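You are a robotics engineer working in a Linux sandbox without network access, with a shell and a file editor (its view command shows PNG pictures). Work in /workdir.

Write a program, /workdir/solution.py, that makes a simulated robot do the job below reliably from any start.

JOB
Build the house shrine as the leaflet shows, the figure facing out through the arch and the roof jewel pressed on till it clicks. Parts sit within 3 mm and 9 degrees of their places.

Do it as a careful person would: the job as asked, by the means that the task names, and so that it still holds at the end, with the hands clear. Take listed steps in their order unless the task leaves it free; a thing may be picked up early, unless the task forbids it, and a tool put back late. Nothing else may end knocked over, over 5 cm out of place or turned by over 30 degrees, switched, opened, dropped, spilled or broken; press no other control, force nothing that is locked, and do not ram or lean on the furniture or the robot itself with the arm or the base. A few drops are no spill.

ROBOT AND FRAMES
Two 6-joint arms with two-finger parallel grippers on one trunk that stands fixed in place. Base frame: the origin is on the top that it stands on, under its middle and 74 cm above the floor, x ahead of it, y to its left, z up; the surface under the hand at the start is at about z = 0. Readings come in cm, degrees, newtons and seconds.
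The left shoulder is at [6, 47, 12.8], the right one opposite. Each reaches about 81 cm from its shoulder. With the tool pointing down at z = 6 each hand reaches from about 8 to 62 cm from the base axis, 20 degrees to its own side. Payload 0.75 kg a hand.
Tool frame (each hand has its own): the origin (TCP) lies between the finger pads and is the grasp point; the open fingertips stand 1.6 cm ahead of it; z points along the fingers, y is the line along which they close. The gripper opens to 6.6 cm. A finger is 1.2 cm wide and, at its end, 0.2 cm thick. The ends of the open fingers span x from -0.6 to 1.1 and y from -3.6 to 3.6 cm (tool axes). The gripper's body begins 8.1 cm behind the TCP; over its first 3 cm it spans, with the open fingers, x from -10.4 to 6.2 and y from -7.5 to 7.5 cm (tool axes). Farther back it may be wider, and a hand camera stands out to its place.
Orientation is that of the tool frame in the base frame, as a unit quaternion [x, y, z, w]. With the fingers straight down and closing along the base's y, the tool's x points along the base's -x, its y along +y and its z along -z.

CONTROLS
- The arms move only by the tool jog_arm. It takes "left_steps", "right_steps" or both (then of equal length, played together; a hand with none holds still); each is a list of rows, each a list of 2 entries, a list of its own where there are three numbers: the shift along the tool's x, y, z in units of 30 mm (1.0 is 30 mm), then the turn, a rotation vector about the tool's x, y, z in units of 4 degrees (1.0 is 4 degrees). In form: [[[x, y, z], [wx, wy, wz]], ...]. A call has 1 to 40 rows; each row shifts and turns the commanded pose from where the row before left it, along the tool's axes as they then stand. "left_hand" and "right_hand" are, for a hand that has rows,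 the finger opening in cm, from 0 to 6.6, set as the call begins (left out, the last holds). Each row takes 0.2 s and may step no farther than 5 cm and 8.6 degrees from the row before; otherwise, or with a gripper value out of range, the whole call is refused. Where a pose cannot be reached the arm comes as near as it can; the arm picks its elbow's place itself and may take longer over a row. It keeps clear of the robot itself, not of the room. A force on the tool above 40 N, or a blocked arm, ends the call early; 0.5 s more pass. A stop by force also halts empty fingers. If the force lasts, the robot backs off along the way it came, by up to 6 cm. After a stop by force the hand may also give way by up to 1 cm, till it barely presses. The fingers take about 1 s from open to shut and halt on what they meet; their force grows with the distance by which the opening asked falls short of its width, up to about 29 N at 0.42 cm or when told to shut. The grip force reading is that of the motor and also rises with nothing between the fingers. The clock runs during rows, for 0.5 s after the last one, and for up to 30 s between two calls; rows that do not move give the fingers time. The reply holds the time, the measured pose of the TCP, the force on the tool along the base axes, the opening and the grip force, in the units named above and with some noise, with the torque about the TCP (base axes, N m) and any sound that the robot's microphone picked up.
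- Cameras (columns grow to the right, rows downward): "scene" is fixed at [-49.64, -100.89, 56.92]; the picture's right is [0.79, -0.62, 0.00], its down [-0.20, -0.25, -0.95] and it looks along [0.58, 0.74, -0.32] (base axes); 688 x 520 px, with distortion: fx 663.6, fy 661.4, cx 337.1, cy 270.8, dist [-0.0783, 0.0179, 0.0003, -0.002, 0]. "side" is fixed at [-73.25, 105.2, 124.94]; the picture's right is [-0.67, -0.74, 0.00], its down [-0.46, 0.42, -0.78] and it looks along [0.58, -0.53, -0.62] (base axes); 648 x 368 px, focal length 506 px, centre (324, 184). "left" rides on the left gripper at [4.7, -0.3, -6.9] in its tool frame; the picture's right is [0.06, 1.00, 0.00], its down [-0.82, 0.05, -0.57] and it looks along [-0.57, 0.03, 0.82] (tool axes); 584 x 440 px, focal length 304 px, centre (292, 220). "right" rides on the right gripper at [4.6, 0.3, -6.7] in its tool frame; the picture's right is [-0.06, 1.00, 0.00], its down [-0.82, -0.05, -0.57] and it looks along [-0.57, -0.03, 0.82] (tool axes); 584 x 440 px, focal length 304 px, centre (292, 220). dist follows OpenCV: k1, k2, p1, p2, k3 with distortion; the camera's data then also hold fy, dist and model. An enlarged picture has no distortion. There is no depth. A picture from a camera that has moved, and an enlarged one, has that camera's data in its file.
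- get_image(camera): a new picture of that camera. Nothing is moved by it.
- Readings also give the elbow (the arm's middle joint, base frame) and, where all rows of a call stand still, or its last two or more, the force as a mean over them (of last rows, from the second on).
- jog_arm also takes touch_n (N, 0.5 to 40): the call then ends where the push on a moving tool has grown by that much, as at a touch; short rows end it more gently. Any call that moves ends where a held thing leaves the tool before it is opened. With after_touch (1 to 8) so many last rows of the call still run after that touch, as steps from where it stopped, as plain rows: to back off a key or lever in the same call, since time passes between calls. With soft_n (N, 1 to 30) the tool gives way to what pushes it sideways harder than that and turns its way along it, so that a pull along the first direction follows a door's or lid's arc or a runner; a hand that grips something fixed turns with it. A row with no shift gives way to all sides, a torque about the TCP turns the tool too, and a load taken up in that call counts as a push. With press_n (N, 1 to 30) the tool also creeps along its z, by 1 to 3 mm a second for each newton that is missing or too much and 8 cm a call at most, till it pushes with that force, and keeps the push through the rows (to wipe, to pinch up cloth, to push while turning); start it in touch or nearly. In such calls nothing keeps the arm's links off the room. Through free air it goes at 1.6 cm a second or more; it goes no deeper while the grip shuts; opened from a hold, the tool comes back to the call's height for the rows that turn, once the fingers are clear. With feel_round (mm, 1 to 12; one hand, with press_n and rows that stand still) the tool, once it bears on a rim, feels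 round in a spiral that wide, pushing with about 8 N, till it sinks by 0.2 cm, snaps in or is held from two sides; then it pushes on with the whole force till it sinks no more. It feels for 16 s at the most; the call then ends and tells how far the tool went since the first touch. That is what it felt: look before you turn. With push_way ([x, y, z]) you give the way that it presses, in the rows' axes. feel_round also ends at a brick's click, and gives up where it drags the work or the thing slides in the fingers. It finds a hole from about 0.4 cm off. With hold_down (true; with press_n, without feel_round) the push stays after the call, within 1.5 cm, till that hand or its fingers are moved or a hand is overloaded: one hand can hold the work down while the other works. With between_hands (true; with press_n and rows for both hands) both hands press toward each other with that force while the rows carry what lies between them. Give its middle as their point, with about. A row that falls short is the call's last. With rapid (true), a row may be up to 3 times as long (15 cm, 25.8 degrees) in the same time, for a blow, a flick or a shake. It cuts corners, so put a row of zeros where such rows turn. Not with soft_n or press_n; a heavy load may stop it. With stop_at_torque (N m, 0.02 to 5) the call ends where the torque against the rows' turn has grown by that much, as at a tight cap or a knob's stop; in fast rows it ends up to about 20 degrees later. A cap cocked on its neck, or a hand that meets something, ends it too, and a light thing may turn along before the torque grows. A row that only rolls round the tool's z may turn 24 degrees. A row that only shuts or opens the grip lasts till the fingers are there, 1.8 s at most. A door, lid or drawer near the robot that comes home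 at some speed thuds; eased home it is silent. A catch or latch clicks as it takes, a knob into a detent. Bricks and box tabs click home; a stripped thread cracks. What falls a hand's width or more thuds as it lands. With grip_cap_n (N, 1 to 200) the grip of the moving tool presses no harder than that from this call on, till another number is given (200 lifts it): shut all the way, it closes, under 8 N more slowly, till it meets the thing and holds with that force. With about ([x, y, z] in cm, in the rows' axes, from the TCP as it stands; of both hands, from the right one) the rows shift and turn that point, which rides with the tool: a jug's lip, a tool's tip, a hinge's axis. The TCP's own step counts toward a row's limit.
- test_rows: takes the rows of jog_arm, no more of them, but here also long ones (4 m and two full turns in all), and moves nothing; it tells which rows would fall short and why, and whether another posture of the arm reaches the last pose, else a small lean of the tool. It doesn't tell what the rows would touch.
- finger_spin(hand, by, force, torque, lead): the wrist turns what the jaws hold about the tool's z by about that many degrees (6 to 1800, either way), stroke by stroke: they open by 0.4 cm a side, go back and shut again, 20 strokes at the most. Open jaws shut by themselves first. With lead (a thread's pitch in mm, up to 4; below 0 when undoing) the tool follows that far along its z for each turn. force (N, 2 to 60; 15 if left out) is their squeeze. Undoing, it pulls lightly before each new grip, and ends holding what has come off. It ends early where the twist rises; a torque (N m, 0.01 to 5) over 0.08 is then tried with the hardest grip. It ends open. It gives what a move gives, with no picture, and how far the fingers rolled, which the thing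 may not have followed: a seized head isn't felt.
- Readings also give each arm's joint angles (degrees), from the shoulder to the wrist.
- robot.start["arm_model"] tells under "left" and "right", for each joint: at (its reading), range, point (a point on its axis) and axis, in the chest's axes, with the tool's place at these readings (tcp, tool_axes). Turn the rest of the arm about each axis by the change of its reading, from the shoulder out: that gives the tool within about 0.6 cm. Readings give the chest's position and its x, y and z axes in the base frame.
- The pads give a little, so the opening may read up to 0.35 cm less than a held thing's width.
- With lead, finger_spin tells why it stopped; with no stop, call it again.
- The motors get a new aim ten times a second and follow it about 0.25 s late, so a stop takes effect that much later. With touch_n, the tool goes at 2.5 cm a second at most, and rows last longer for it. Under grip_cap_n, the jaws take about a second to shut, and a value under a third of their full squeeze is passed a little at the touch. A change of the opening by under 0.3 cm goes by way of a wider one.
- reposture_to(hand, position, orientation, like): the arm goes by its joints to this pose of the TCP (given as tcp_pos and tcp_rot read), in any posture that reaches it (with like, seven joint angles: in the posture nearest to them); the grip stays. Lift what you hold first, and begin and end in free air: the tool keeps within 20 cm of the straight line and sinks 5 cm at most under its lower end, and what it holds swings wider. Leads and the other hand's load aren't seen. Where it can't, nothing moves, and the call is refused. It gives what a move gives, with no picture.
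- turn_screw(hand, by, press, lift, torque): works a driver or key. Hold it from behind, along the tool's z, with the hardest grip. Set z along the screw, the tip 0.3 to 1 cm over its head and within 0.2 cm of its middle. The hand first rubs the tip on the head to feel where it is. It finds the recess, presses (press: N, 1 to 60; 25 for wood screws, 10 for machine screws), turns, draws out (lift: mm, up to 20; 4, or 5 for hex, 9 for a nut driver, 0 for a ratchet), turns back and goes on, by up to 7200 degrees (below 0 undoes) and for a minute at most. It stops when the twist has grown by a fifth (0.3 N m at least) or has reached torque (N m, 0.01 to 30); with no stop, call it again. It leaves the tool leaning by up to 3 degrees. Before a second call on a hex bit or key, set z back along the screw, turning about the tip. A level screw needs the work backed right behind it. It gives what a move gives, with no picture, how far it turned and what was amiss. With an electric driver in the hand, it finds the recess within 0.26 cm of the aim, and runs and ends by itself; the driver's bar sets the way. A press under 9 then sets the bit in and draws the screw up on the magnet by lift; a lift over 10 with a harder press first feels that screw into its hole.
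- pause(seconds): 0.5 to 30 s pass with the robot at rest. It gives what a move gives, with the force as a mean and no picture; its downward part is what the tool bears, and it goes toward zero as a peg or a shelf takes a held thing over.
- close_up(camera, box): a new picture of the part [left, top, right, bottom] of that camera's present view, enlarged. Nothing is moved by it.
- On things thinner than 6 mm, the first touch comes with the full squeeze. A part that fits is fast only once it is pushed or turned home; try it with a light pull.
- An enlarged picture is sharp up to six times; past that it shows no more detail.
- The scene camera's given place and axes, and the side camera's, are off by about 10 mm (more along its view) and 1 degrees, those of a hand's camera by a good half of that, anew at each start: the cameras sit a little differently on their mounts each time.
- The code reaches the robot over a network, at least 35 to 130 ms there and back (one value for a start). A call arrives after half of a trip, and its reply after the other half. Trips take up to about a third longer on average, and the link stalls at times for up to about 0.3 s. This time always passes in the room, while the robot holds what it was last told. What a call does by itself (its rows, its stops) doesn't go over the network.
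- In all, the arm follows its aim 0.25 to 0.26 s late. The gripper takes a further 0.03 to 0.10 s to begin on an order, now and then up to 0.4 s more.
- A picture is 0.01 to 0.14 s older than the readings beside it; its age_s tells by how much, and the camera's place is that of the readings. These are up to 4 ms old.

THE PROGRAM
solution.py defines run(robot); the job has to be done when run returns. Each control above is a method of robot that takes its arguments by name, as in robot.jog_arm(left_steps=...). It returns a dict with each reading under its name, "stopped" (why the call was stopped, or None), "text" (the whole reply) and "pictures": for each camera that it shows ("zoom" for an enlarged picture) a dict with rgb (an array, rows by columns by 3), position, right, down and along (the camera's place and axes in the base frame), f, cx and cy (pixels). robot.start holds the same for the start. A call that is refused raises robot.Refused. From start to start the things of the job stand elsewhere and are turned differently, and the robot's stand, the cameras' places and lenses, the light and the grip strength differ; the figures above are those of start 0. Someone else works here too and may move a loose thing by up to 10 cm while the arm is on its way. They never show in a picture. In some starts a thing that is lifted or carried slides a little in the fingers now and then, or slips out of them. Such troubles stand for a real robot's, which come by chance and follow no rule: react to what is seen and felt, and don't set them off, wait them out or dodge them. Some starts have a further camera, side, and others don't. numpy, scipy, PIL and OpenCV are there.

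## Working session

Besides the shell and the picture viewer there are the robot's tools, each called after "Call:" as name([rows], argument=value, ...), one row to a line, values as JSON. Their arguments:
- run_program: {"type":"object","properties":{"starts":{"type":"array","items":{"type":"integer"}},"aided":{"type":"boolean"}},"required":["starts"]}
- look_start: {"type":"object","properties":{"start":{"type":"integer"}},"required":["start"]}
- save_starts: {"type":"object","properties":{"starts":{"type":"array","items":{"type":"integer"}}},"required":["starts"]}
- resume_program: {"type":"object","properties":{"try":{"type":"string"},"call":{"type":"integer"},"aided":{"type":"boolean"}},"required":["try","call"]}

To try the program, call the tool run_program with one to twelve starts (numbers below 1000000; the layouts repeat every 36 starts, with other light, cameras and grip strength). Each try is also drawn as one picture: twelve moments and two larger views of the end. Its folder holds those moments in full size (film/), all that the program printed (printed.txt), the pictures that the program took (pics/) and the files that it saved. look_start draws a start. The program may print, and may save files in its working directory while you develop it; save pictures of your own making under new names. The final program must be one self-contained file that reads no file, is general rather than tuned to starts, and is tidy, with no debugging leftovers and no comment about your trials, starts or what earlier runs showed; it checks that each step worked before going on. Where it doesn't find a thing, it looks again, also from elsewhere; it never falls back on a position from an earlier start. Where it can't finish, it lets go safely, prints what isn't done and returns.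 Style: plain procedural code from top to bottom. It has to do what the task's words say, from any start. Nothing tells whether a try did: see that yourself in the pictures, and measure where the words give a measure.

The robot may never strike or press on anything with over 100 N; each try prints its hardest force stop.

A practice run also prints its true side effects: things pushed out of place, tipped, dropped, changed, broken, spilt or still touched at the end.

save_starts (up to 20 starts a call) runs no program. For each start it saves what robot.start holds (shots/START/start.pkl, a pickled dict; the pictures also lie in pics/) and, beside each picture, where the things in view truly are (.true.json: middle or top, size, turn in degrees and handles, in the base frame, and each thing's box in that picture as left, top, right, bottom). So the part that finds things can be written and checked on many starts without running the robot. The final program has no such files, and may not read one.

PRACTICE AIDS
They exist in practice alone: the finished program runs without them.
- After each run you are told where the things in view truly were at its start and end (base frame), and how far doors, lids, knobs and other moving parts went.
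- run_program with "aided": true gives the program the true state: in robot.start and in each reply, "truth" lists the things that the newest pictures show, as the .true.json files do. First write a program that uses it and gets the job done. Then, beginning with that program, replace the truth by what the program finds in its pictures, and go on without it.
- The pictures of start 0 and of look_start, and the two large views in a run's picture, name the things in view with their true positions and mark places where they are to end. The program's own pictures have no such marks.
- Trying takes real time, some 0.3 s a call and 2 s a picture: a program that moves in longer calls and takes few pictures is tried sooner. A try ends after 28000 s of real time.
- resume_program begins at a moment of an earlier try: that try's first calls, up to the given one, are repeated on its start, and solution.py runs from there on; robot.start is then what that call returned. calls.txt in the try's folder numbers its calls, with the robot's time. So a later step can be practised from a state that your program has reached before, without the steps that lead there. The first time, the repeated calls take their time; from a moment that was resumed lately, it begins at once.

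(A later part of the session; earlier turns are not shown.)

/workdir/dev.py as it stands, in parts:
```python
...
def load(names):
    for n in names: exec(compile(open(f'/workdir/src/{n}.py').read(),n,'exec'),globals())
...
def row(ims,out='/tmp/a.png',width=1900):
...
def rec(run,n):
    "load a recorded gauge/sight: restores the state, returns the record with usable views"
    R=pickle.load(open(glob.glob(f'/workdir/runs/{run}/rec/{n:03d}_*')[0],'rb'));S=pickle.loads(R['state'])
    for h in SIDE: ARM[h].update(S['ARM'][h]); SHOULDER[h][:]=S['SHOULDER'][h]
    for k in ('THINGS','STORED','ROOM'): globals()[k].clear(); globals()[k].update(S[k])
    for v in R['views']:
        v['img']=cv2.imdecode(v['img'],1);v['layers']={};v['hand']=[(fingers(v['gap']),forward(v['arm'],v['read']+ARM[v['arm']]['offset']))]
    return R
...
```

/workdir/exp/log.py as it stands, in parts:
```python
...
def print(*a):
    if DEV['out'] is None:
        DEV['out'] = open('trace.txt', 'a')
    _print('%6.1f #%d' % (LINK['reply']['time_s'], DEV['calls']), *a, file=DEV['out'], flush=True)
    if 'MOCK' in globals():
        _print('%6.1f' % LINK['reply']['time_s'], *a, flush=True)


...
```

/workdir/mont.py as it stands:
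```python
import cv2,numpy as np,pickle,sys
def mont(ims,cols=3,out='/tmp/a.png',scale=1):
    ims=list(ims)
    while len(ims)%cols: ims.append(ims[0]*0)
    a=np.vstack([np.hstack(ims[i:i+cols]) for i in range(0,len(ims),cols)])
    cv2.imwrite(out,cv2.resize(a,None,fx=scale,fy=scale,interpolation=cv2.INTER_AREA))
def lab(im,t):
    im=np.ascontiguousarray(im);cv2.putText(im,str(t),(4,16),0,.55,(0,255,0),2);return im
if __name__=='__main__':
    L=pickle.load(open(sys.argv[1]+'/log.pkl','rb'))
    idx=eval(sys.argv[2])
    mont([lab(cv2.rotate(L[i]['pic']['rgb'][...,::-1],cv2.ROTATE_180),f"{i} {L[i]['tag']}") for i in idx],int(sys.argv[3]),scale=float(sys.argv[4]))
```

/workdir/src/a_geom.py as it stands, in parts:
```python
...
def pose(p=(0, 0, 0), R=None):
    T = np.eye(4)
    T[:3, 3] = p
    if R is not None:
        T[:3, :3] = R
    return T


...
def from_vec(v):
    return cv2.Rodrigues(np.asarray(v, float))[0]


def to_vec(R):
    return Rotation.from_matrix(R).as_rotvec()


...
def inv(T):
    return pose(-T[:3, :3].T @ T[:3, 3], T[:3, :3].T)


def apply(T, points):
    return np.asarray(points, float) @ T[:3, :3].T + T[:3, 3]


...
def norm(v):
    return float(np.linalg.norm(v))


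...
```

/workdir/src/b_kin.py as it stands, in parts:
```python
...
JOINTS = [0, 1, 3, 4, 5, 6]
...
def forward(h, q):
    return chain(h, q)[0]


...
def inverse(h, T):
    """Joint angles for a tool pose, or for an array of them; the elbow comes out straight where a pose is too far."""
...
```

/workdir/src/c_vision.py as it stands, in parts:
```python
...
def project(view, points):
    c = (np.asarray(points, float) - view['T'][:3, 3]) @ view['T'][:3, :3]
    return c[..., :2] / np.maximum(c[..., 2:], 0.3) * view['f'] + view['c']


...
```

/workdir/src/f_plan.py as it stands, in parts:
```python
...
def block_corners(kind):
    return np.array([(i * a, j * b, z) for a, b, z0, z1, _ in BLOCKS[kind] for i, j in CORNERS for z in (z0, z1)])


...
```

Call:
run_program(starts=[0,1,2,3])

```text
start 0: the program ran to its end; ended at 357 s after 157 calls; force stops 0; side effects: none; picture: runs/023_start0/film.png
truly, at the start (base frame, cm): shrine base middle [17.3, 3.4, 1.7], turned -88.0 degrees; lotus seat middle [37.3, 0.4, 1.3], turned -165.0 degrees; robed figure middle [47.5, -1.9, 3.7], turned -47.0 degrees; leaf halo middle [32.0, -29.4, 6.6], turned -7.0 degrees; lattice panel middle [34.1, -11.7, 6.5], turned -7.0 degrees; arch panel middle [33.6, -16.1, 6.5], turned -7.0 degrees; lattice panel middle [33.1, -20.5, 6.5], turned -7.0 degrees; plain panel middle [32.6, -24.8, 6.5], turned -7.0 degrees; grooved post middle [17.2, 33.8, 8.0], turned -68.0 degrees; grooved post middle [19.0, 29.1, 8.0], turned -68.0 degrees; grooved post middle [20.9, 24.5, 8.0], turned -68.0 degrees; grooved post middle [22.8, 19.8, 8.0], turned -68.0 degrees; ceiling board middle [42.1, 22.8, 1.2], turned -107.0 degrees; shrine roof middle [42.6, 44.2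, 3.0], turned -51.0 degrees; candlestick middle [31.4, 1.8, 3.2], turned -53.0 degrees; candlestick middle [60.2, -25.0, 3.2], turned 144.0 degrees
truly, at the end (base frame, cm): shrine base middle [17.3, 3.4, 1.7], turned -88.0 degrees; lotus seat middle [37.3, 0.4, 1.3], turned -165.0 degrees; robed figure middle [47.5, -1.9, 3.7], turned -47.0 degrees; leaf halo middle [32.0, -29.4, 6.6], turned -7.0 degrees; lattice panel middle [34.1, -11.7, 6.5], turned -7.0 degrees; arch panel middle [33.6, -16.1, 6.5], turned -7.0 degrees; lattice panel middle [33.1, -20.5, 6.5], turned -7.0 degrees; plain panel middle [32.6, -24.8, 6.5], turned -7.0 degrees; grooved post middle [17.2, 33.8, 8.0], turned -68.0 degrees; grooved post middle [19.0, 29.1, 8.0], turned -68.0 degrees; grooved post middle [20.9, 24.5, 8.0], turned -68.0 degrees; grooved post middle [22.8, 19.8, 8.0], turned -68.0 degrees; ceiling board middle [42.1, 22.8, 1.2], turned -107.0 degrees; shrine roof middle [42.6, 44.2, 3.0], turned -51.0 degrees; candlestick middle [31.4, 1.8, 3.2], turned -53.0 degrees; candlestick middle [60.2, -25.0, 3.2], turned 144.0 degrees

start 1: the program ran to its end; ended at 337 s after 153 calls; force stops 0; side effects: none; picture: runs/023_start1/film.png
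truly, at the start (base frame, cm): shrine base middle [20.9, 1.5, 1.7], turned -65.0 degrees; lotus seat middle [41.6, -3.6, 1.3], turned 179.0 degrees; robed figure middle [35.2, -31.9, 3.7], turned 47.0 degrees; leaf halo middle [43.7, -42.3, 6.6], turned 1.0 degrees; lattice panel middle [43.5, -24.6, 6.5], turned 1.0 degrees; arch panel middle [43.6, -29.0, 6.5], turned 1.0 degrees; lattice panel middle [43.6, -33.4, 6.5], turned 1.0 degrees; plain panel middle [43.7, -37.8, 6.5], turned 1.0 degrees; grooved post middle [25.4, 36.3, 8.0], turned -108.0 degrees; grooved post middle [23.9, 31.5, 8.0], turned -108.0 degrees; grooved post middle [22.3, 26.8, 8.0], turned -108.0 degrees; grooved post middle [20.7, 22.0, 8.0], turned -108.0 degrees; ceiling board middle [43.7, 16.1, 1.2], turned -95.0 degrees; shrine roof middle [49.6, 39.5, 3.0], turned 60.0 degrees; candlestick middle [43.1, -14.8, 3.2], turned -55.0 degrees; candlestick middle [32.0, -23.4, 3.2], turned -86.0 degrees
truly, at the end (base frame, cm): shrine base middle [20.9, 1.5, 1.7], turned -65.0 degrees; lotus seat middle [41.6, -3.6, 1.3], turned 179.0 degrees; robed figure middle [35.2, -31.9, 3.7], turned 47.0 degrees; leaf halo middle [43.7, -42.3, 6.6], turned 1.0 degrees; lattice panel middle [43.5, -24.6, 6.5], turned 1.0 degrees; arch panel middle [43.6, -29.0, 6.5], turned 1.0 degrees; lattice panel middle [43.6, -33.4, 6.5], turned 1.0 degrees; plain panel middle [43.7, -37.8, 6.5], turned 1.0 degrees; grooved post middle [25.4, 36.3, 8.0], turned -108.0 degrees; grooved post middle [23.9, 31.5, 8.0], turned -108.0 degrees; grooved post middle [22.3, 26.8, 8.0], turned -108.0 degrees; grooved post middle [20.7, 22.0, 8.0], turned -108.0 degrees; ceiling board middle [43.7, 16.1, 1.2],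 turned -95.0 degrees; shrine roof middle [49.6, 39.5, 3.0], turned 60.0 degrees; candlestick middle [43.1, -14.8, 3.2], turned -55.0 degrees; candlestick middle [32.0, -23.4, 3.2], turned -86.0 degrees

start 2: the program ran to its end; ended at 332 s after 154 calls; force stops 0; side effects: none; picture: runs/023_start2/film.png
truly, at the start (base frame, cm): shrine base middle [36.1, 2.6, 1.7], turned -85.0 degrees; lotus seat middle [20.5, -34.9, 1.3], turned 40.0 degrees; robed figure middle [15.1, -2.4, 3.7], turned -69.0 degrees; leaf halo middle [30.5, -38.0, 6.6], turned -1.0 degrees; lattice panel middle [30.9, -20.2, 6.5], turned -1.0 degrees; arch panel middle [30.8, -24.6, 6.5], turned -1.0 degrees; lattice panel middle [30.7, -29.0, 6.5], turned -1.0 degrees; plain panel middle [30.6, -33.4, 6.5], turned -1.0 degrees; grooved post middle [26.6, 32.5, 8.0], turned -79.0 degrees; grooved post middle [27.6, 27.6, 8.0], turned -79.0 degrees; grooved post middle [28.5, 22.7, 8.0], turned -79.0 degrees; grooved post middle [29.5, 17.8, 8.0], turned -79.0 degrees; ceiling board middle [43.9, 22.2, 1.2], turned -81.0 degrees; shrine roof middle [49.1, 41.4, 3.0], turned -165.0 degrees; candlestick middle [31.8, -48.9, 3.2], turned -7.0 degrees; candlestick middle [50.6, -6.8, 3.2], turned 44.0 degrees
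truly, at the end (base frame, cm): shrine base middle [36.1, 2.6, 1.7], turned -85.0 degrees; lotus seat middle [20.5, -34.9, 1.3], turned 40.0 degrees; robed figure middle [15.1, -2.4, 3.7], turned -69.0 degrees; leaf halo middle [30.5, -38.0, 6.6], turned -1.0 degrees; lattice panel middle [30.9, -20.2, 6.5], turned -1.0 degrees; arch panel middle [30.8, -24.6, 6.5], turned -1.0 degrees; lattice panel middle [30.7, -29.0, 6.5], turned -1.0 degrees; plain panel middle [30.6, -33.4, 6.5], turned -1.0 degrees; grooved post middle [26.6, 32.5, 8.0], turned -79.0 degrees; grooved post middle [27.6, 27.6, 8.0], turned -79.0 degrees; grooved post middle [28.5, 22.7, 8.0], turned -79.0 degrees; grooved post middle [29.5, 17.8, 8.0], turned -79.0 degrees; ceiling board middle [43.9, 22.2, 1.2], turned -81.0 degrees; shrine roof middle [49.1, 41.4, 3.0], turned -165.0 degrees; candlestick middle [31.8, -48.9, 3.2], turned -7.0 degrees; candlestick middle [50.6, -6.8, 3.2], turned 44.0 degrees

start 3: the program ran to its end; ended at 329 s after 156 calls; force stops 0; side effects: none; picture: runs/023_start3/film.png
truly, at the start (base frame, cm): shrine base middle [35.2, 2.1, 1.7], turned -90.0 degrees; lotus seat middle [9.2, -10.7, 1.3], turned -147.0 degrees; robed figure middle [49.5, -26.9, 3.7], turned 51.0 degrees; leaf halo middle [41.2, -31.4, 6.6], turned 2.0 degrees; lattice panel middle [40.7, -13.7, 6.5], turned 2.0 degrees; arch panel middle [40.8, -18.1, 6.5], turned 2.0 degrees; lattice panel middle [41.0, -22.5, 6.5], turned 2.0 degrees; plain panel middle [41.1, -26.9, 6.5], turned 2.0 degrees; grooved post middle [17.0, 30.4, 8.0], turned -71.0 degrees; grooved post middle [18.6, 25.7, 8.0], turned -71.0 degrees; grooved post middle [20.2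, 20.9, 8.0], turned -71.0 degrees; grooved post middle [21.8, 16.2, 8.0], turned -71.0 degrees; ceiling board middle [41.9, 20.4, 1.2], turned -94.0 degrees; shrine roof middle [52.8, 40.2, 3.0], turned -174.0 degrees; candlestick middle [33.6, -45.4, 3.2], turned -80.0 degrees; candlestick middle [48.3, -2.8, 3.2], turned 137.0 degrees
truly, at the end (base frame, cm): shrine base middle [35.2, 2.1, 1.7], turned -90.0 degrees; lotus seat middle [9.2, -10.7, 1.3], turned -147.0 degrees; robed figure middle [49.5, -26.9, 3.7], turned 51.0 degrees; leaf halo middle [41.2, -31.4, 6.6], turned 2.0 degrees; lattice panel middle [40.7, -13.7, 6.5], turned 2.0 degrees; arch panel middle [40.8, -18.1, 6.5], turned 2.0 degrees; lattice panel middle [41.0, -22.5, 6.5], turned 2.0 degrees; plain panel middle [41.1, -26.9, 6.5], turned 2.0 degrees; grooved post middle [17.0, 30.4, 8.0], turned -71.0 degrees; grooved post middle [18.6, 25.7, 8.0], turned -71.0 degrees; grooved post middle [20.2, 20.9, 8.0], turned -71.0 degrees; grooved post middle [21.8, 16.2, 8.0], turned -71.0 degrees; ceiling board middle [41.9, 20.4, 1.2], turned -94.0 degrees; shrine roof middle [52.8, 40.2, 3.0], turned -174.0 degrees; candlestick middle [33.6, -45.4, 3.2], turned -80.0 degrees; candlestick middle [48.3, -2.8, 3.2], turned 137.0 degrees
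```

```bash
cd /workdir && cat > t.py <<'EOF'
from dev import *
Ls=[pickle.load(open(f,'rb')) for f in sorted(glob.glob('runs/023_start*/L.pkl'))]
for v in range(3):
    T=[t for L in Ls for t in L['trials'] if t['variant']==v]
    M=np.array([t['misses']+t['runs'] for t in T]);lat=np.linalg.norm(M[:,:,:2],axis=2)*10
    print('variant',v,len(T),'poise calls',np.mean([t['poised'][0] for t in T]))
    print(' lat med',np.median(lat,0),'\n lat p90',np.percentile(lat,90,axis=0),'\n z rms',np.sqrt((M[:,:,2]**2).mean(0))*10,'\n tilt max',np.linalg.norm(M[:,:,3:5],axis=2).max(0),'\n yaw rms',np.sqrt((M[:,:,5]**2).mean(0)))
for L in Ls:
    R=[l for l in L['log'] if l.get('tag')=='random']
    E=np.array([l['q']-l['commands'][-1] for l in R]);D=np.array([l['commands'][-1]-l['start'] for l in R])
    print('up  ',np.array([[np.mean(E[D[:,j]>3,j]),np.std(E[D[:,j]>3,j])] for j in range(6)]).T.ravel())
    print('down',np.array([[np.mean(E[D[:,j]<-3,j]),np.std(E[D[:,j]<-3,j])] for j in range(6)]).T.ravel())
EOF
python t.py | cut -c1-150
```

```text
variant 0 16 poise calls 1.0625
 lat med [1.87 0.91 0.55 0.57 0.58 0.6  0.68 0.81] 
 lat p90 [2.73 1.52 1.35 1.17 1.39 1.37 1.53 1.55] 
 z rms [3.61 2.91 1.99 1.53 2.51 1.44 1.59 1.63] 
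 tilt max [0.92 1.14 0.61 0.44 0.66 0.44 0.67 1.15] 
 yaw rms [0.2  0.13 0.17 0.16 0.18 0.17 0.23 0.22]
variant 1 16 poise calls 1.375
 lat med [1.71 0.94 0.68 0.6  0.59 0.65 0.61 0.78] 
 lat p90 [3.02 1.52 1.34 1.31 1.3  1.37 1.08 1.34] 
 z rms [2.9  1.09 0.89 1.01 0.97 1.02 0.91 1.04] 
 tilt max [0.92 0.49 0.65 1.11 1.53 2.24 2.58 3.15] 
 yaw rms [0.23 0.17 0.18 0.17 0.11 0.12 0.15 0.17]
variant 2 16 poise calls 1.3125
 lat med [2.14 0.74 0.69 0.6  0.77 0.83 1.02 0.83] 
 lat p90 [3.15 1.18 1.37 1.09 1.1  1.4  1.34 1.38] 
 z rms [2.56 1.73 1.39 1.77 1.6  1.47 1.43 1.64] 
 tilt max [0.71 0.57 0.67 0.72 0.71 0.73 1.07 1.38] 
 yaw rms [0.39 0.2  0.12 0.15 0.16 0.14 0.23 0.1 ]
up   [-0.21 -0.65 -0.24  0.26 -0.1  -0.41  0.31  0.22  0.19  0.49  0.27  0.3 ]
down [-0.54  0.65  0.39  0.44  0.19 -0.32  0.38  0.37  0.39  0.48  0.26  0.56]
up   [-0.21 -0.75 -0.21 -0.11 -0.18 -0.21  0.24  0.26  0.21  0.46  0.24  0.36]
down [-0.13  0.73  0.56  0.27  0.26  0.04  0.5   0.42  0.43  0.4   0.21  0.42]
up   [ 0.18 -0.55 -0.28 -0.13 -0.07 -0.24  0.24  0.25  0.22  0.57  0.31  0.34]
down [-0.05  0.66  0.33  0.13  0.24  0.19  0.31  0.43  0.41  0.49  0.22  0.45]
up   [ 0.08 -0.74 -0.12  0.06 -0.11 -0.03  0.44  0.3   0.19  0.44  0.47  0.46]
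down [-0.27  0.68  0.37 -0.05  0.21 -0.06  0.77  0.33  0.35  0.42  0.24  0.78]
```

```bash
cd /workdir && cat > t.py <<'EOF'
from dev import *
Ls=[pickle.load(open(f,'rb')) for f in sorted(glob.glob('runs/023_start*/L.pkl'))]
def replay(L,h,rs,rt):
    C=None;out=[]
    for l in L['log']:
        if l['h']!=h: continue
        P=[forward(h,q) for q in [l['start']]+list(l['commands'])]
        if C is None: C=P[0]
        for a,b in zip(P,P[1:]):
            s=inv(a)@b;t=s[:3,3];w=np.degrees(to_vec(s[:3,:3]))
            if rs: t=np.round(t/rs)*rs
            if rt: w=np.round(w/rt)*rt
            C=C@pose(t,from_vec(np.radians(w)))
        out.append((l,C))
    return out
for rs,rt in ((0,0),(.03,.04),(.01,.1),(.1,.1),(.003,.004),(.1,1),(.05,.5)):
    S=[]
    for L in Ls:
        h=L['trials'][0]['h'];o=replay(L,h,rs,rt)
        E=np.array([l['q']-inverse(h,C) for l,C in o if l.get('tag')=='random'])
        S.append(E.std(0))
    print(rs,rt,np.mean(S,0))
L=Ls[3];h=L['trials'][0]['h']
for l,C in replay(L,h,0,0):
    if l.get('tag')=='random': print(l['q']-inverse(h,C),np.array(l['joints'])[JOINTS]-l['q'],np.sign(l['commands'][-1]-l['start']),np.round(l['q']),len(l['commands']))
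EOF
python t.py | cut -c1-190
```

```text
0 0 [0.46 0.75 0.44 0.49 0.31 0.48]
0.03 0.04 [0.63 0.83 0.71 0.57 0.47 0.66]
0.01 0.1 [0.54 0.78 0.68 0.55 0.48 0.71]
0.1 0.1 [0.96 1.02 1.31 0.61 0.84 1.12]
0.003 0.004 [0.46 0.75 0.44 0.49 0.32 0.48]
0.1 1 [4.56 4.21 6.17 5.37 4.94 6.71]
0.05 0.5 [1.82 2.14 2.7  1.9  2.08 2.63]
[-0.48 -1.01  0.83  0.19 -0.2  -0.6 ] [-0.03  0.07 -0.    0.07 -0.   -0.  ] [ 1.  1. -1.  1. -1.  1.] [47.  1. 90.  8. 93. 59.] 9
[ 0.01  0.7  -0.14 -0.06  0.18  0.42] [-0.04  0.07 -0.02  0.06 -0.03 -0.11] [ 1. -1.  1. -1. -1. -1.] [ 61. -15. 103. -16.  78.  48.] 8
[-2.97  0.51  0.07  0.47  1.08 -2.48] [ 0.22 -0.   -0.03 -0.08 -0.07  0.09] [-1. -1.  1.  1.  1. -1.] [ -53.  -56.  133.   30.  115. -106.] 19
[-0.73 -0.9   0.62  0.74  0.18 -0.62] [ 0.02 -0.03  0.01 -0.13  0.02 -0.02] [ 1.  1. -1. -1. -1.  1.] [ 36.   2.  73.  21.  99. -74.] 13
[-0.26 -0.89  0.86  0.59 -0.48 -0.27] [-0.01  0.01 -0.05  0.07  0.03 -0.1 ] [-1.  1. -1. -1.  1.  1.] [ 32.   4.  72.  -5. 100.  58.] 22
[-0.46  1.06  0.02  0.91 -0.27 -0.23] [ 0.02 -0.02  0.03  0.08 -0.08 -0.1 ] [-1. -1.  1.  1. -1. -1.] [ 16.  -7. 102.  -3.  83.  50.] 6
[-0.05 -0.58 -0.08 -0.24  0.51  0.25] [-0.03 -0.05  0.07  0.03  0.02 -0.06] [ 1.  1. -1.  1. -1. -1.] [61. 10. 67.  3. 74. -6.] 17
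[ 0.15  0.58 -0.16  0.   -0.24  0.04] [ 0.03  0.01  0.02 -0.   -0.04 -0.15] [-1. -1.  1.  1.  1.  1.] [52. -9. 95.  4. 98. 43.] 12
[ 0.46 -0.13 -0.01 -0.26  0.35  0.36] [-0.01 -0.02  0.    0.05 -0.02 -0.05] [ 1. -1.  1. -1. -1.  1.] [ 69. -43. 116. -24.  87.  48.] 8
[ 0.26 -1.14 -0.2   0.13 -0.3   0.08] [-0.04 -0.06  0.04 -0.03 -0.05 -0.09] [-1.  1.  1.  1.  1.  1.] [ 50. -35. 123. -16.  94. 102.] 13
[ 0.   -0.79  0.4  -0.61  0.39  0.65] [ 0.   -0.02 -0.01 -0.04  0.07  0.06] [ 1.  1. -1.  1. -1. -1.] [ 64.  13.  77.   8.  63. -19.] 22
[ 0.13 -0.57  0.35  0.01 -0.25 -0.05] [ 0.05  0.11 -0.1  -0.02  0.06  0.07] [ 1.  1. -1. -1.  1.  1.] [ 85.  14.  69. -31. 110. 111.] 19
[0.18 1.22 0.51 0.   0.   0.59] [-0.04  0.01 -0.05  0.03 -0.01 -0.08] [-1. -1. -1.  1. -1. -1.] [ 56.  12.  68. -15.  91.  55.] 9
[-0.05  1.09 -0.25  0.07 -0.27 -0.03] [-0.06  0.01  0.03  0.02 -0.02 -0.06] [-1. -1.  1.  1.  1. -1.] [43.  4. 86.  2. 98. 13.] 8
[-0.19 -0.47  0.14  0.29  0.4   0.02] [ 0.03 -0.03  0.11  0.02 -0.09 -0.14] [-1.  1. -1.  1. -1. -1.] [ 40.  20.  58.   3.  93. -16.] 7
[ 0.97  0.75 -0.32 -0.53  0.1   0.72] [ 0.03  0.01 -0.07 -0.    0.09 -0.05] [ 1. -1.  1. -1.  1.  1.] [ 79. -22.  96. -20.  95.  57.] 11
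[-0.32 -1.17  0.64  0.75  0.07 -0.33] [ 0.02  0.05  0.05  0.02 -0.03 -0.06] [-1.  1. -1. -1. -1. -1.] [ 25.  -7.  86. -19.  83.  50.] 10
[-0.13  0.65 -0.17 -0.46  0.06  0.31] [ 0.07  0.12 -0.07 -0.01  0.07  0.04] [ 1. -1.  1.  1. -1. -1.] [ 57. -14. 103.   3.  79. -16.] 16
[ 0.14  0.6   0.65  0.11 -0.29  0.39] [ 0.04  0.04  0.    0.02  0.04 -0.05] [-1. -1. -1.  1.  1. -1.] [ 45. -16.  98.   6.  95. -56.] 7
[-0.24  0.65 -0.41  0.19  0.39 -0.1 ] [ 0.01 -0.02  0.04 -0.06 -0.   -0.09] [-1. -1.  1.  1. -1. -1.] [ 32. -21. 115.   9.  81. -59.] 5
[-0.47  0.76 -0.23  0.58  0.24 -0.65] [ 0.14 -0.06  0.01 -0.13 -0.06  0.1 ] [-1. -1.  1.  1. -1. -1.] [ 22. -26. 118.  29.  75. -67.] 6
[-0.09 -0.34 -0.08 -0.17  0.04 -0.01] [ 0.06  0.02 -0.07 -0.06  0.05  0.02] [ 1.  1. -1. -1.  1.  1.] [ 70.  29.  46.   1. 109.  11.] 11
[-0.59  0.79 -0.27  1.12  0.46 -0.68] [ 0.03 -0.13  0.1  -0.03 -0.04 -0.07] [-1. -1.  1.  1. -1. -1.] [  1. -28. 121.  14.  75. -46.] 14
[-0.63 -0.65  0.79  1.21  0.28 -0.88] [-0.04  0.05 -0.07 -0.09  0.07  0.04] [-1.  1. -1.  1. -1.  1.] [ -5. -18. 115.  16.  58. -33.] 6
[ 0.35  0.52 -0.2  -0.17 -0.15  0.35] [-0.09  0.09 -0.07  0.05 -0.05 -0.12] [ 1. -1.  1. -1.  1.  1.] [ 89. -18. 115. -31.  93. 109.] 18
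[ 0.21 -0.25 -0.29 -0.35  0.6   0.17] [ 0.01  0.04 -0.01 -0.01  0.14 -0.08] [-1.  1. -1.  1. -1. -1.] [ 68.  26.  60. -11.  69.  24.] 12
[ 0.5   0.17  0.34 -0.37 -0.88  0.76] [-0.14 -0.06  0.06  0.11  0.05 -0.27] [-1. -1.  1.  1.  1. -1.] [ 41. -33. 117.  10.  78. -31.] 12
[ 0.54 -0.8   0.44 -0.56  0.05  0.59] [-0.02  0.03  0.01  0.08  0.06 -0.2 ] [ 1.  1. -1. -1.  1.  1.] [ 70.  -9.  87. -15.  82.  38.] 10
[ 0.23  0.85  0.11  0.07  0.17 -0.09] [-0.08  0.04 -0.05  0.03  0.03 -0.02] [-1. -1. -1.  1.  1.  1.] [ 42. -10.  85.  -9.  97.  43.] 7
[-0.2   0.51 -0.05  0.54 -0.02 -0.01] [-0.08 -0.03  0.06  0.01  0.   -0.1 ] [ 1. -1.  1. -1. -1.  1.] [ 42. -15. 105. -10.  79.  44.] 5
```

```bash
cd /workdir && cat > t.py <<'EOF'
from dev import *
Ls=[pickle.load(open(f,'rb')) for f in sorted(glob.glob('runs/023_start*/L.pkl'))]
for v in range(3):
    S=[];X=[]
    for L in Ls:
        for t in L['trials']:
            if t['variant']!=v: continue
            ls=L['log'][t['first']+t['poised'][0]:][:8]
            E=np.array([l['q']-l['commands'][-1] for l in ls]);S.append(E[1:5].std(0,ddof=1))
            if v==1 and len(S)<5:
                for l,m in zip(ls,t['misses']+t['runs']): print('   e',l['q']-l['commands'][-1],'c',l['commands'][-1]-ls[0]['commands'][-1],'miss',m[:3]*10)
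                print()
    print(v,np.sqrt(np.mean(np.square(S),0)))
EOF
python t.py | cut -c1-190
```

```text
0 [0.1  0.09 0.26 0.16 0.2  0.19]
   e [ 0.08  0.08 -0.21 -0.28  0.62  0.08] c [0. 0. 0. 0. 0. 0.] miss [ 3.12 -1.75  3.49]
   e [ 0.1   0.05 -0.19 -0.64  0.31  0.31] c [-0.26  0.08 -0.6   0.07 -0.01  0.18] miss [-1.69  0.86 -0.7 ]
   e [-0.01  0.05 -0.29 -0.26  0.48 -0.02] c [-0.28  0.13 -0.69  0.33  0.28  0.02] miss [-0.1   0.08 -0.7 ]
   e [ 0.08  0.36 -1.01 -0.57  0.74  0.2 ] c [-0.2   0.18 -0.71  0.13  0.29  0.21] miss [-0.98  1.54 -1.4 ]
   e [ 0.11  0.39 -0.88 -0.55  0.98  0.18] c [-0.24  0.54 -1.34  0.26  1.09  0.16] miss [ 0.8  -1.09  1.28]
   e [ 0.08  0.09 -0.74 -0.46  0.93  0.12] c [-0.24  0.93 -1.37  0.26  1.03  0.16] miss [ 0.88 -1.12 -1.12]
   e [ 0.07  0.01 -0.48 -0.38  0.74  0.08] c [-0.24  1.03 -0.81  0.28  0.48  0.13] miss [ 1.15 -1.25 -0.52]
   e [ 0.09  0.11 -0.77 -0.49  0.78  0.24] c [-0.24  1.03  0.31  0.31 -0.61  0.07] miss [ 0.62 -0.27 -1.42]

   e [-0.    0.09 -0.17 -0.36  0.03  0.09] c [0. 0. 0. 0. 0. 0.] miss [0.7  0.24 2.6 ]
   e [ 0.09  0.07 -0.47 -0.41  0.51  0.02] c [-0.18  0.09 -0.65  0.16  0.6   0.17] miss [ 0.9  -0.73 -1.6 ]
   e [ 0.01 -0.02 -0.51 -0.21  0.6  -0.09] c [-0.24  0.16 -0.53  0.19  0.34  0.22] miss [ 0.59 -0.24 -1.5 ]
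   e [ 0.04  0.02 -0.3  -0.33  0.27  0.04] c [-0.2   0.14 -0.3   0.06  0.06  0.31] miss [-0.37  0.35  0.9 ]
   e [ 0.16 -0.08 -0.42 -0.51  0.47  0.24] c [-0.21  0.16 -0.45  0.11  0.27  0.25] miss [ 0.29 -0.13 -1.2 ]
   e [ 0.19  0.12 -0.18 -0.56  0.22  0.26] c [-0.21  0.08  0.45  0.12 -0.59  0.21] miss [ 0.34 -0.25  1.9 ]
   e [ 0.1   0.03 -0.4  -0.39  0.21  0.16] c [-0.21  0.19  1.01  0.12 -1.16  0.19] miss [-0.17  0.95 -0.2 ]
   e [ 0.16  0.01 -0.3  -0.31  0.21 -0.11] c [-0.21  0.23  2.09  0.13 -2.25  0.14] miss [0.83 0.91 0.1 ]

   e [ 0.25  0.06 -0.08 -0.57  0.21  0.33] c [0. 0. 0. 0. 0. 0.] miss [ 1.78 -0.36  2.3 ]
   e [ 0.25 -0.12 -0.12 -0.54  0.14  0.3 ] c [-0.43  0.06 -0.57  0.37  0.33 -0.6 ] miss [-0.01  0.33 -1.4 ]
   e [ 0.17  0.01  0.02 -0.4   0.04  0.12] c [-0.43 -0.07 -0.22  0.35 -0.02 -0.54] miss [ 0.05 -0.08  1.3 ]
   e [ 0.26  0.02 -0.09 -0.33  0.28  0.18] c [-0.38 -0.05 -0.4   0.24  0.17 -0.41] miss [ 0.94 -0.13 -0.2 ]
   e [ 0.27  0.04 -0.16 -0.4   0.33  0.17] c [-0.42 -0.04 -0.4   0.17  0.08 -0.42] miss [ 0.09  0.08 -0.3 ]
   e [ 0.26  0.04 -0.31 -0.27  0.21  0.06] c [-0.42  0.    0.31  0.17 -0.68 -0.33] miss [ 0.1   1.19 -0.9 ]
   e [ 0.29 -0.08  0.04 -0.31 -0.09  0.12] c [-0.42  0.04  1.02  0.18 -1.47 -0.23] miss [0.28 0.82 0.1 ]
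   e [ 0.25 -0.01 -0.2  -0.25  0.2   0.04] c [-0.42 -0.04  2.26  0.19 -2.89 -0.07] miss [ 0.28  0.77 -0.7 ]

   e [ 0.46  0.   -0.24 -0.34  0.47  0.2 ] c [0. 0. 0. 0. 0. 0.] miss [ 0.48 -1.38  1.4 ]
   e [ 0.44 -0.08  0.04 -0.    0.14 -0.11] c [-0.28  0.   -0.26  0.54 -0.11 -0.45] miss [1.   0.47 1.1 ]
   e [ 0.16  0.05 -0.17 -0.03  0.42  0.12] c [-0.27 -0.08 -0.3   0.3  -0.1  -0.21] miss [-1.04 -0.87 -0.  ]
   e [ 0.39 -0.03 -0.22 -0.19  0.34 -0.  ] c [-0.07 -0.03 -0.35  0.25 -0.03 -0.33] miss [-0.03  0.61 -0.9 ]
   e [ 0.32 -0.04 -0.02 -0.01  0.19 -0.03] c [-0.17 -0.06 -0.21  0.34 -0.12 -0.25] miss [ 0.46 -0.05  0.9 ]
   e [ 0.34 -0.01 -0.44  0.06  0.61  0.12] c [-0.17 -0.1   0.64  0.27 -1.19 -0.08] miss [ 0.44  0.44 -1.1 ]
   e [ 0.26 -0.13 -0.22 -0.13  0.23 -0.01] c [-0.18 -0.11  1.47  0.2  -2.23  0.09] miss [-0.51  0.15 -0.8 ]
   e [ 0.08  0.06 -0.07  0.27  0.24 -0.35] c [-0.2  -0.24  2.85  0.09 -4.01  0.39] miss [ 0.16 -0.34  1.3 ]

1 [0.08 0.09 0.19 0.1  0.17 0.14]
2 [0.06 0.09 0.22 0.12 0.17 0.14]
```

```bash
cd /workdir
ls runs/019_start2/rec | tr '\n' ' '; echo; ls runs/019_start5/rec | tr '\n' ' '; echo; ls runs/019_start16/rec | tr '\n' ' '
cat > t.py <<'EOF'
from dev import *
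ims=[]
for run,ns in (('019_start16',None),('019_start5',None),('019_start2',None)):
    fs=sorted(glob.glob(f'runs/{run}/rec/*gauge_halo*'))
    for f in (fs[0],fs[len(fs)//2]):
        R=rec(run,int(os.path.basename(f)[:3]))
        for v in R['views']:
            T=R['T'] if R['T'] is not None else R['guess']
            uv=project(v,apply(T,block_corners('halo')));x0,y0=np.clip(uv.min(0)-25,0,None).astype(int);x1,y1=(uv.max(0)+25).astype(int)
            c=v['img'][y0:y1,x0:x1,::-1];k=430/c.shape[0];ims.append(cv2.resize(c,None,fx=k,fy=k,interpolation=cv2.INTER_CUBIC))
row(ims)
EOF
python t.py
```

```text
001_sight_figure.pkl 002_sight_figure.pkl 003_sight_base.pkl 004_sight_halo.pkl 005_gauge_halo.pkl 006_gauge_halo.pkl 007_gauge_halo.pkl 008_gauge_halo.pkl 009_gauge_halo.pkl 010_gauge_halo.pkl 011_gauge_halo.pkl 012_gauge_halo.pkl 013_gauge_halo.pkl 014_gauge_halo.pkl 015_gauge_halo.pkl 016_gauge_halo.pkl 017_gauge_halo.pkl 018_gauge_halo.pkl 019_gauge_halo.pkl 020_gauge_halo.pkl 021_gauge_halo.pkl 022_gauge_halo.pkl 023_gauge_halo.pkl 024_gauge_halo.pkl 025_gauge_halo.pkl 026_gauge_halo.pkl 027_gauge_halo.pkl 028_gauge_halo.pkl 029_gauge_halo.pkl 030_gauge_halo.pkl 031_gauge_halo.pkl 032_gauge_halo.pkl 033_gauge_halo.pkl 034_gauge_halo.pkl 
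001_sight_jewel.pkl 002_sight_jewel.pkl 003_sight_jewel.pkl 004_sight_base.pkl 005_sight_halo.pkl 006_gauge_halo.pkl 007_gauge_halo.pkl 008_gauge_halo.pkl 009_gauge_halo.pkl 010_gauge_halo.pkl 011_gauge_halo.pkl 012_gauge_halo.pkl 013_gauge_halo.pkl 014_gauge_halo.pkl 015_gauge_halo.pkl 016_sight_lotus.pkl 017_gauge_lotus.pkl 
001_sight_base.pkl 002_sight_halo.pkl 003_gauge_halo.pkl 004_gauge_halo.pkl 005_gauge_halo.pkl 006_gauge_halo.pkl 007_gauge_halo.pkl 008_gauge_halo.pkl 009_gauge_halo.pkl 010_gauge_halo.pkl 011_gauge_halo.pkl 012_sight_lotus.pkl 013_gauge_lotus.pkl 014_gauge_lotus.pkl 015_gauge_lotus.pkl 016_gauge_lotus.pkl 017_gauge_lotus.pkl 018_sight_figure.pkl 019_gauge_figure.pkl 020_gauge_figure.pkl 021_gauge_figure.pkl 022_gauge_figure.pkl 023_gauge_figure.pkl 024_gauge_figure.pkl 025_gauge_figure.pkl 026_sight_post1.pkl 027_gauge_post1.pkl 028_gauge_post1.pkl 029_gauge_post1.pkl 030_gauge_post1.pkl 031_gauge_post1.pkl 032_gauge_post1.pkl 033_sight_post2.pkl 034_gauge_post2.pkl 035_gauge_post2.pkl 036_gauge_post2.pkl 037_gauge_post2.pkl 038_gauge_post2.pkl 039_gauge_post2.pkl 040_gauge_post2.pkl 041_gauge_post2.pkl 042_gauge_post2.pkl 043_gauge_post2.pkl 044_gauge_post2.pkl 045_gauge_post2.pkl 046_gauge_post2.pkl 047_gauge_post2.pkl 048_gauge_post2.pkl 049_sight_post3.pkl 050_gauge_post3.pkl 051_gauge_post3.pkl 052_gauge_post3.pkl 053_gauge_post3.pkl 054_gauge_post3.pkl 055_sight_post4.pkl 056_gauge_post4.pkl 057_gauge_post4.pkl 058_gauge_post4.pkl 059_gauge_post4.pkl 060_sight_plain.pkl 061_sight_plain.pkl 062_sight_plain.pkl 063_gauge_plain.pkl 064_gauge_plain.pkl 065_gauge_plain.pkl 066_gauge_plain.pkl 067_gauge_plain.pkl 068_gauge_plain.pkl 069_gauge_plain.pkl 070_gauge_plain.pkl 071_gauge_plain.pkl 072_gauge_plain.pkl 073_gauge_plain.pkl 074_gauge_plain.pkl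 
```

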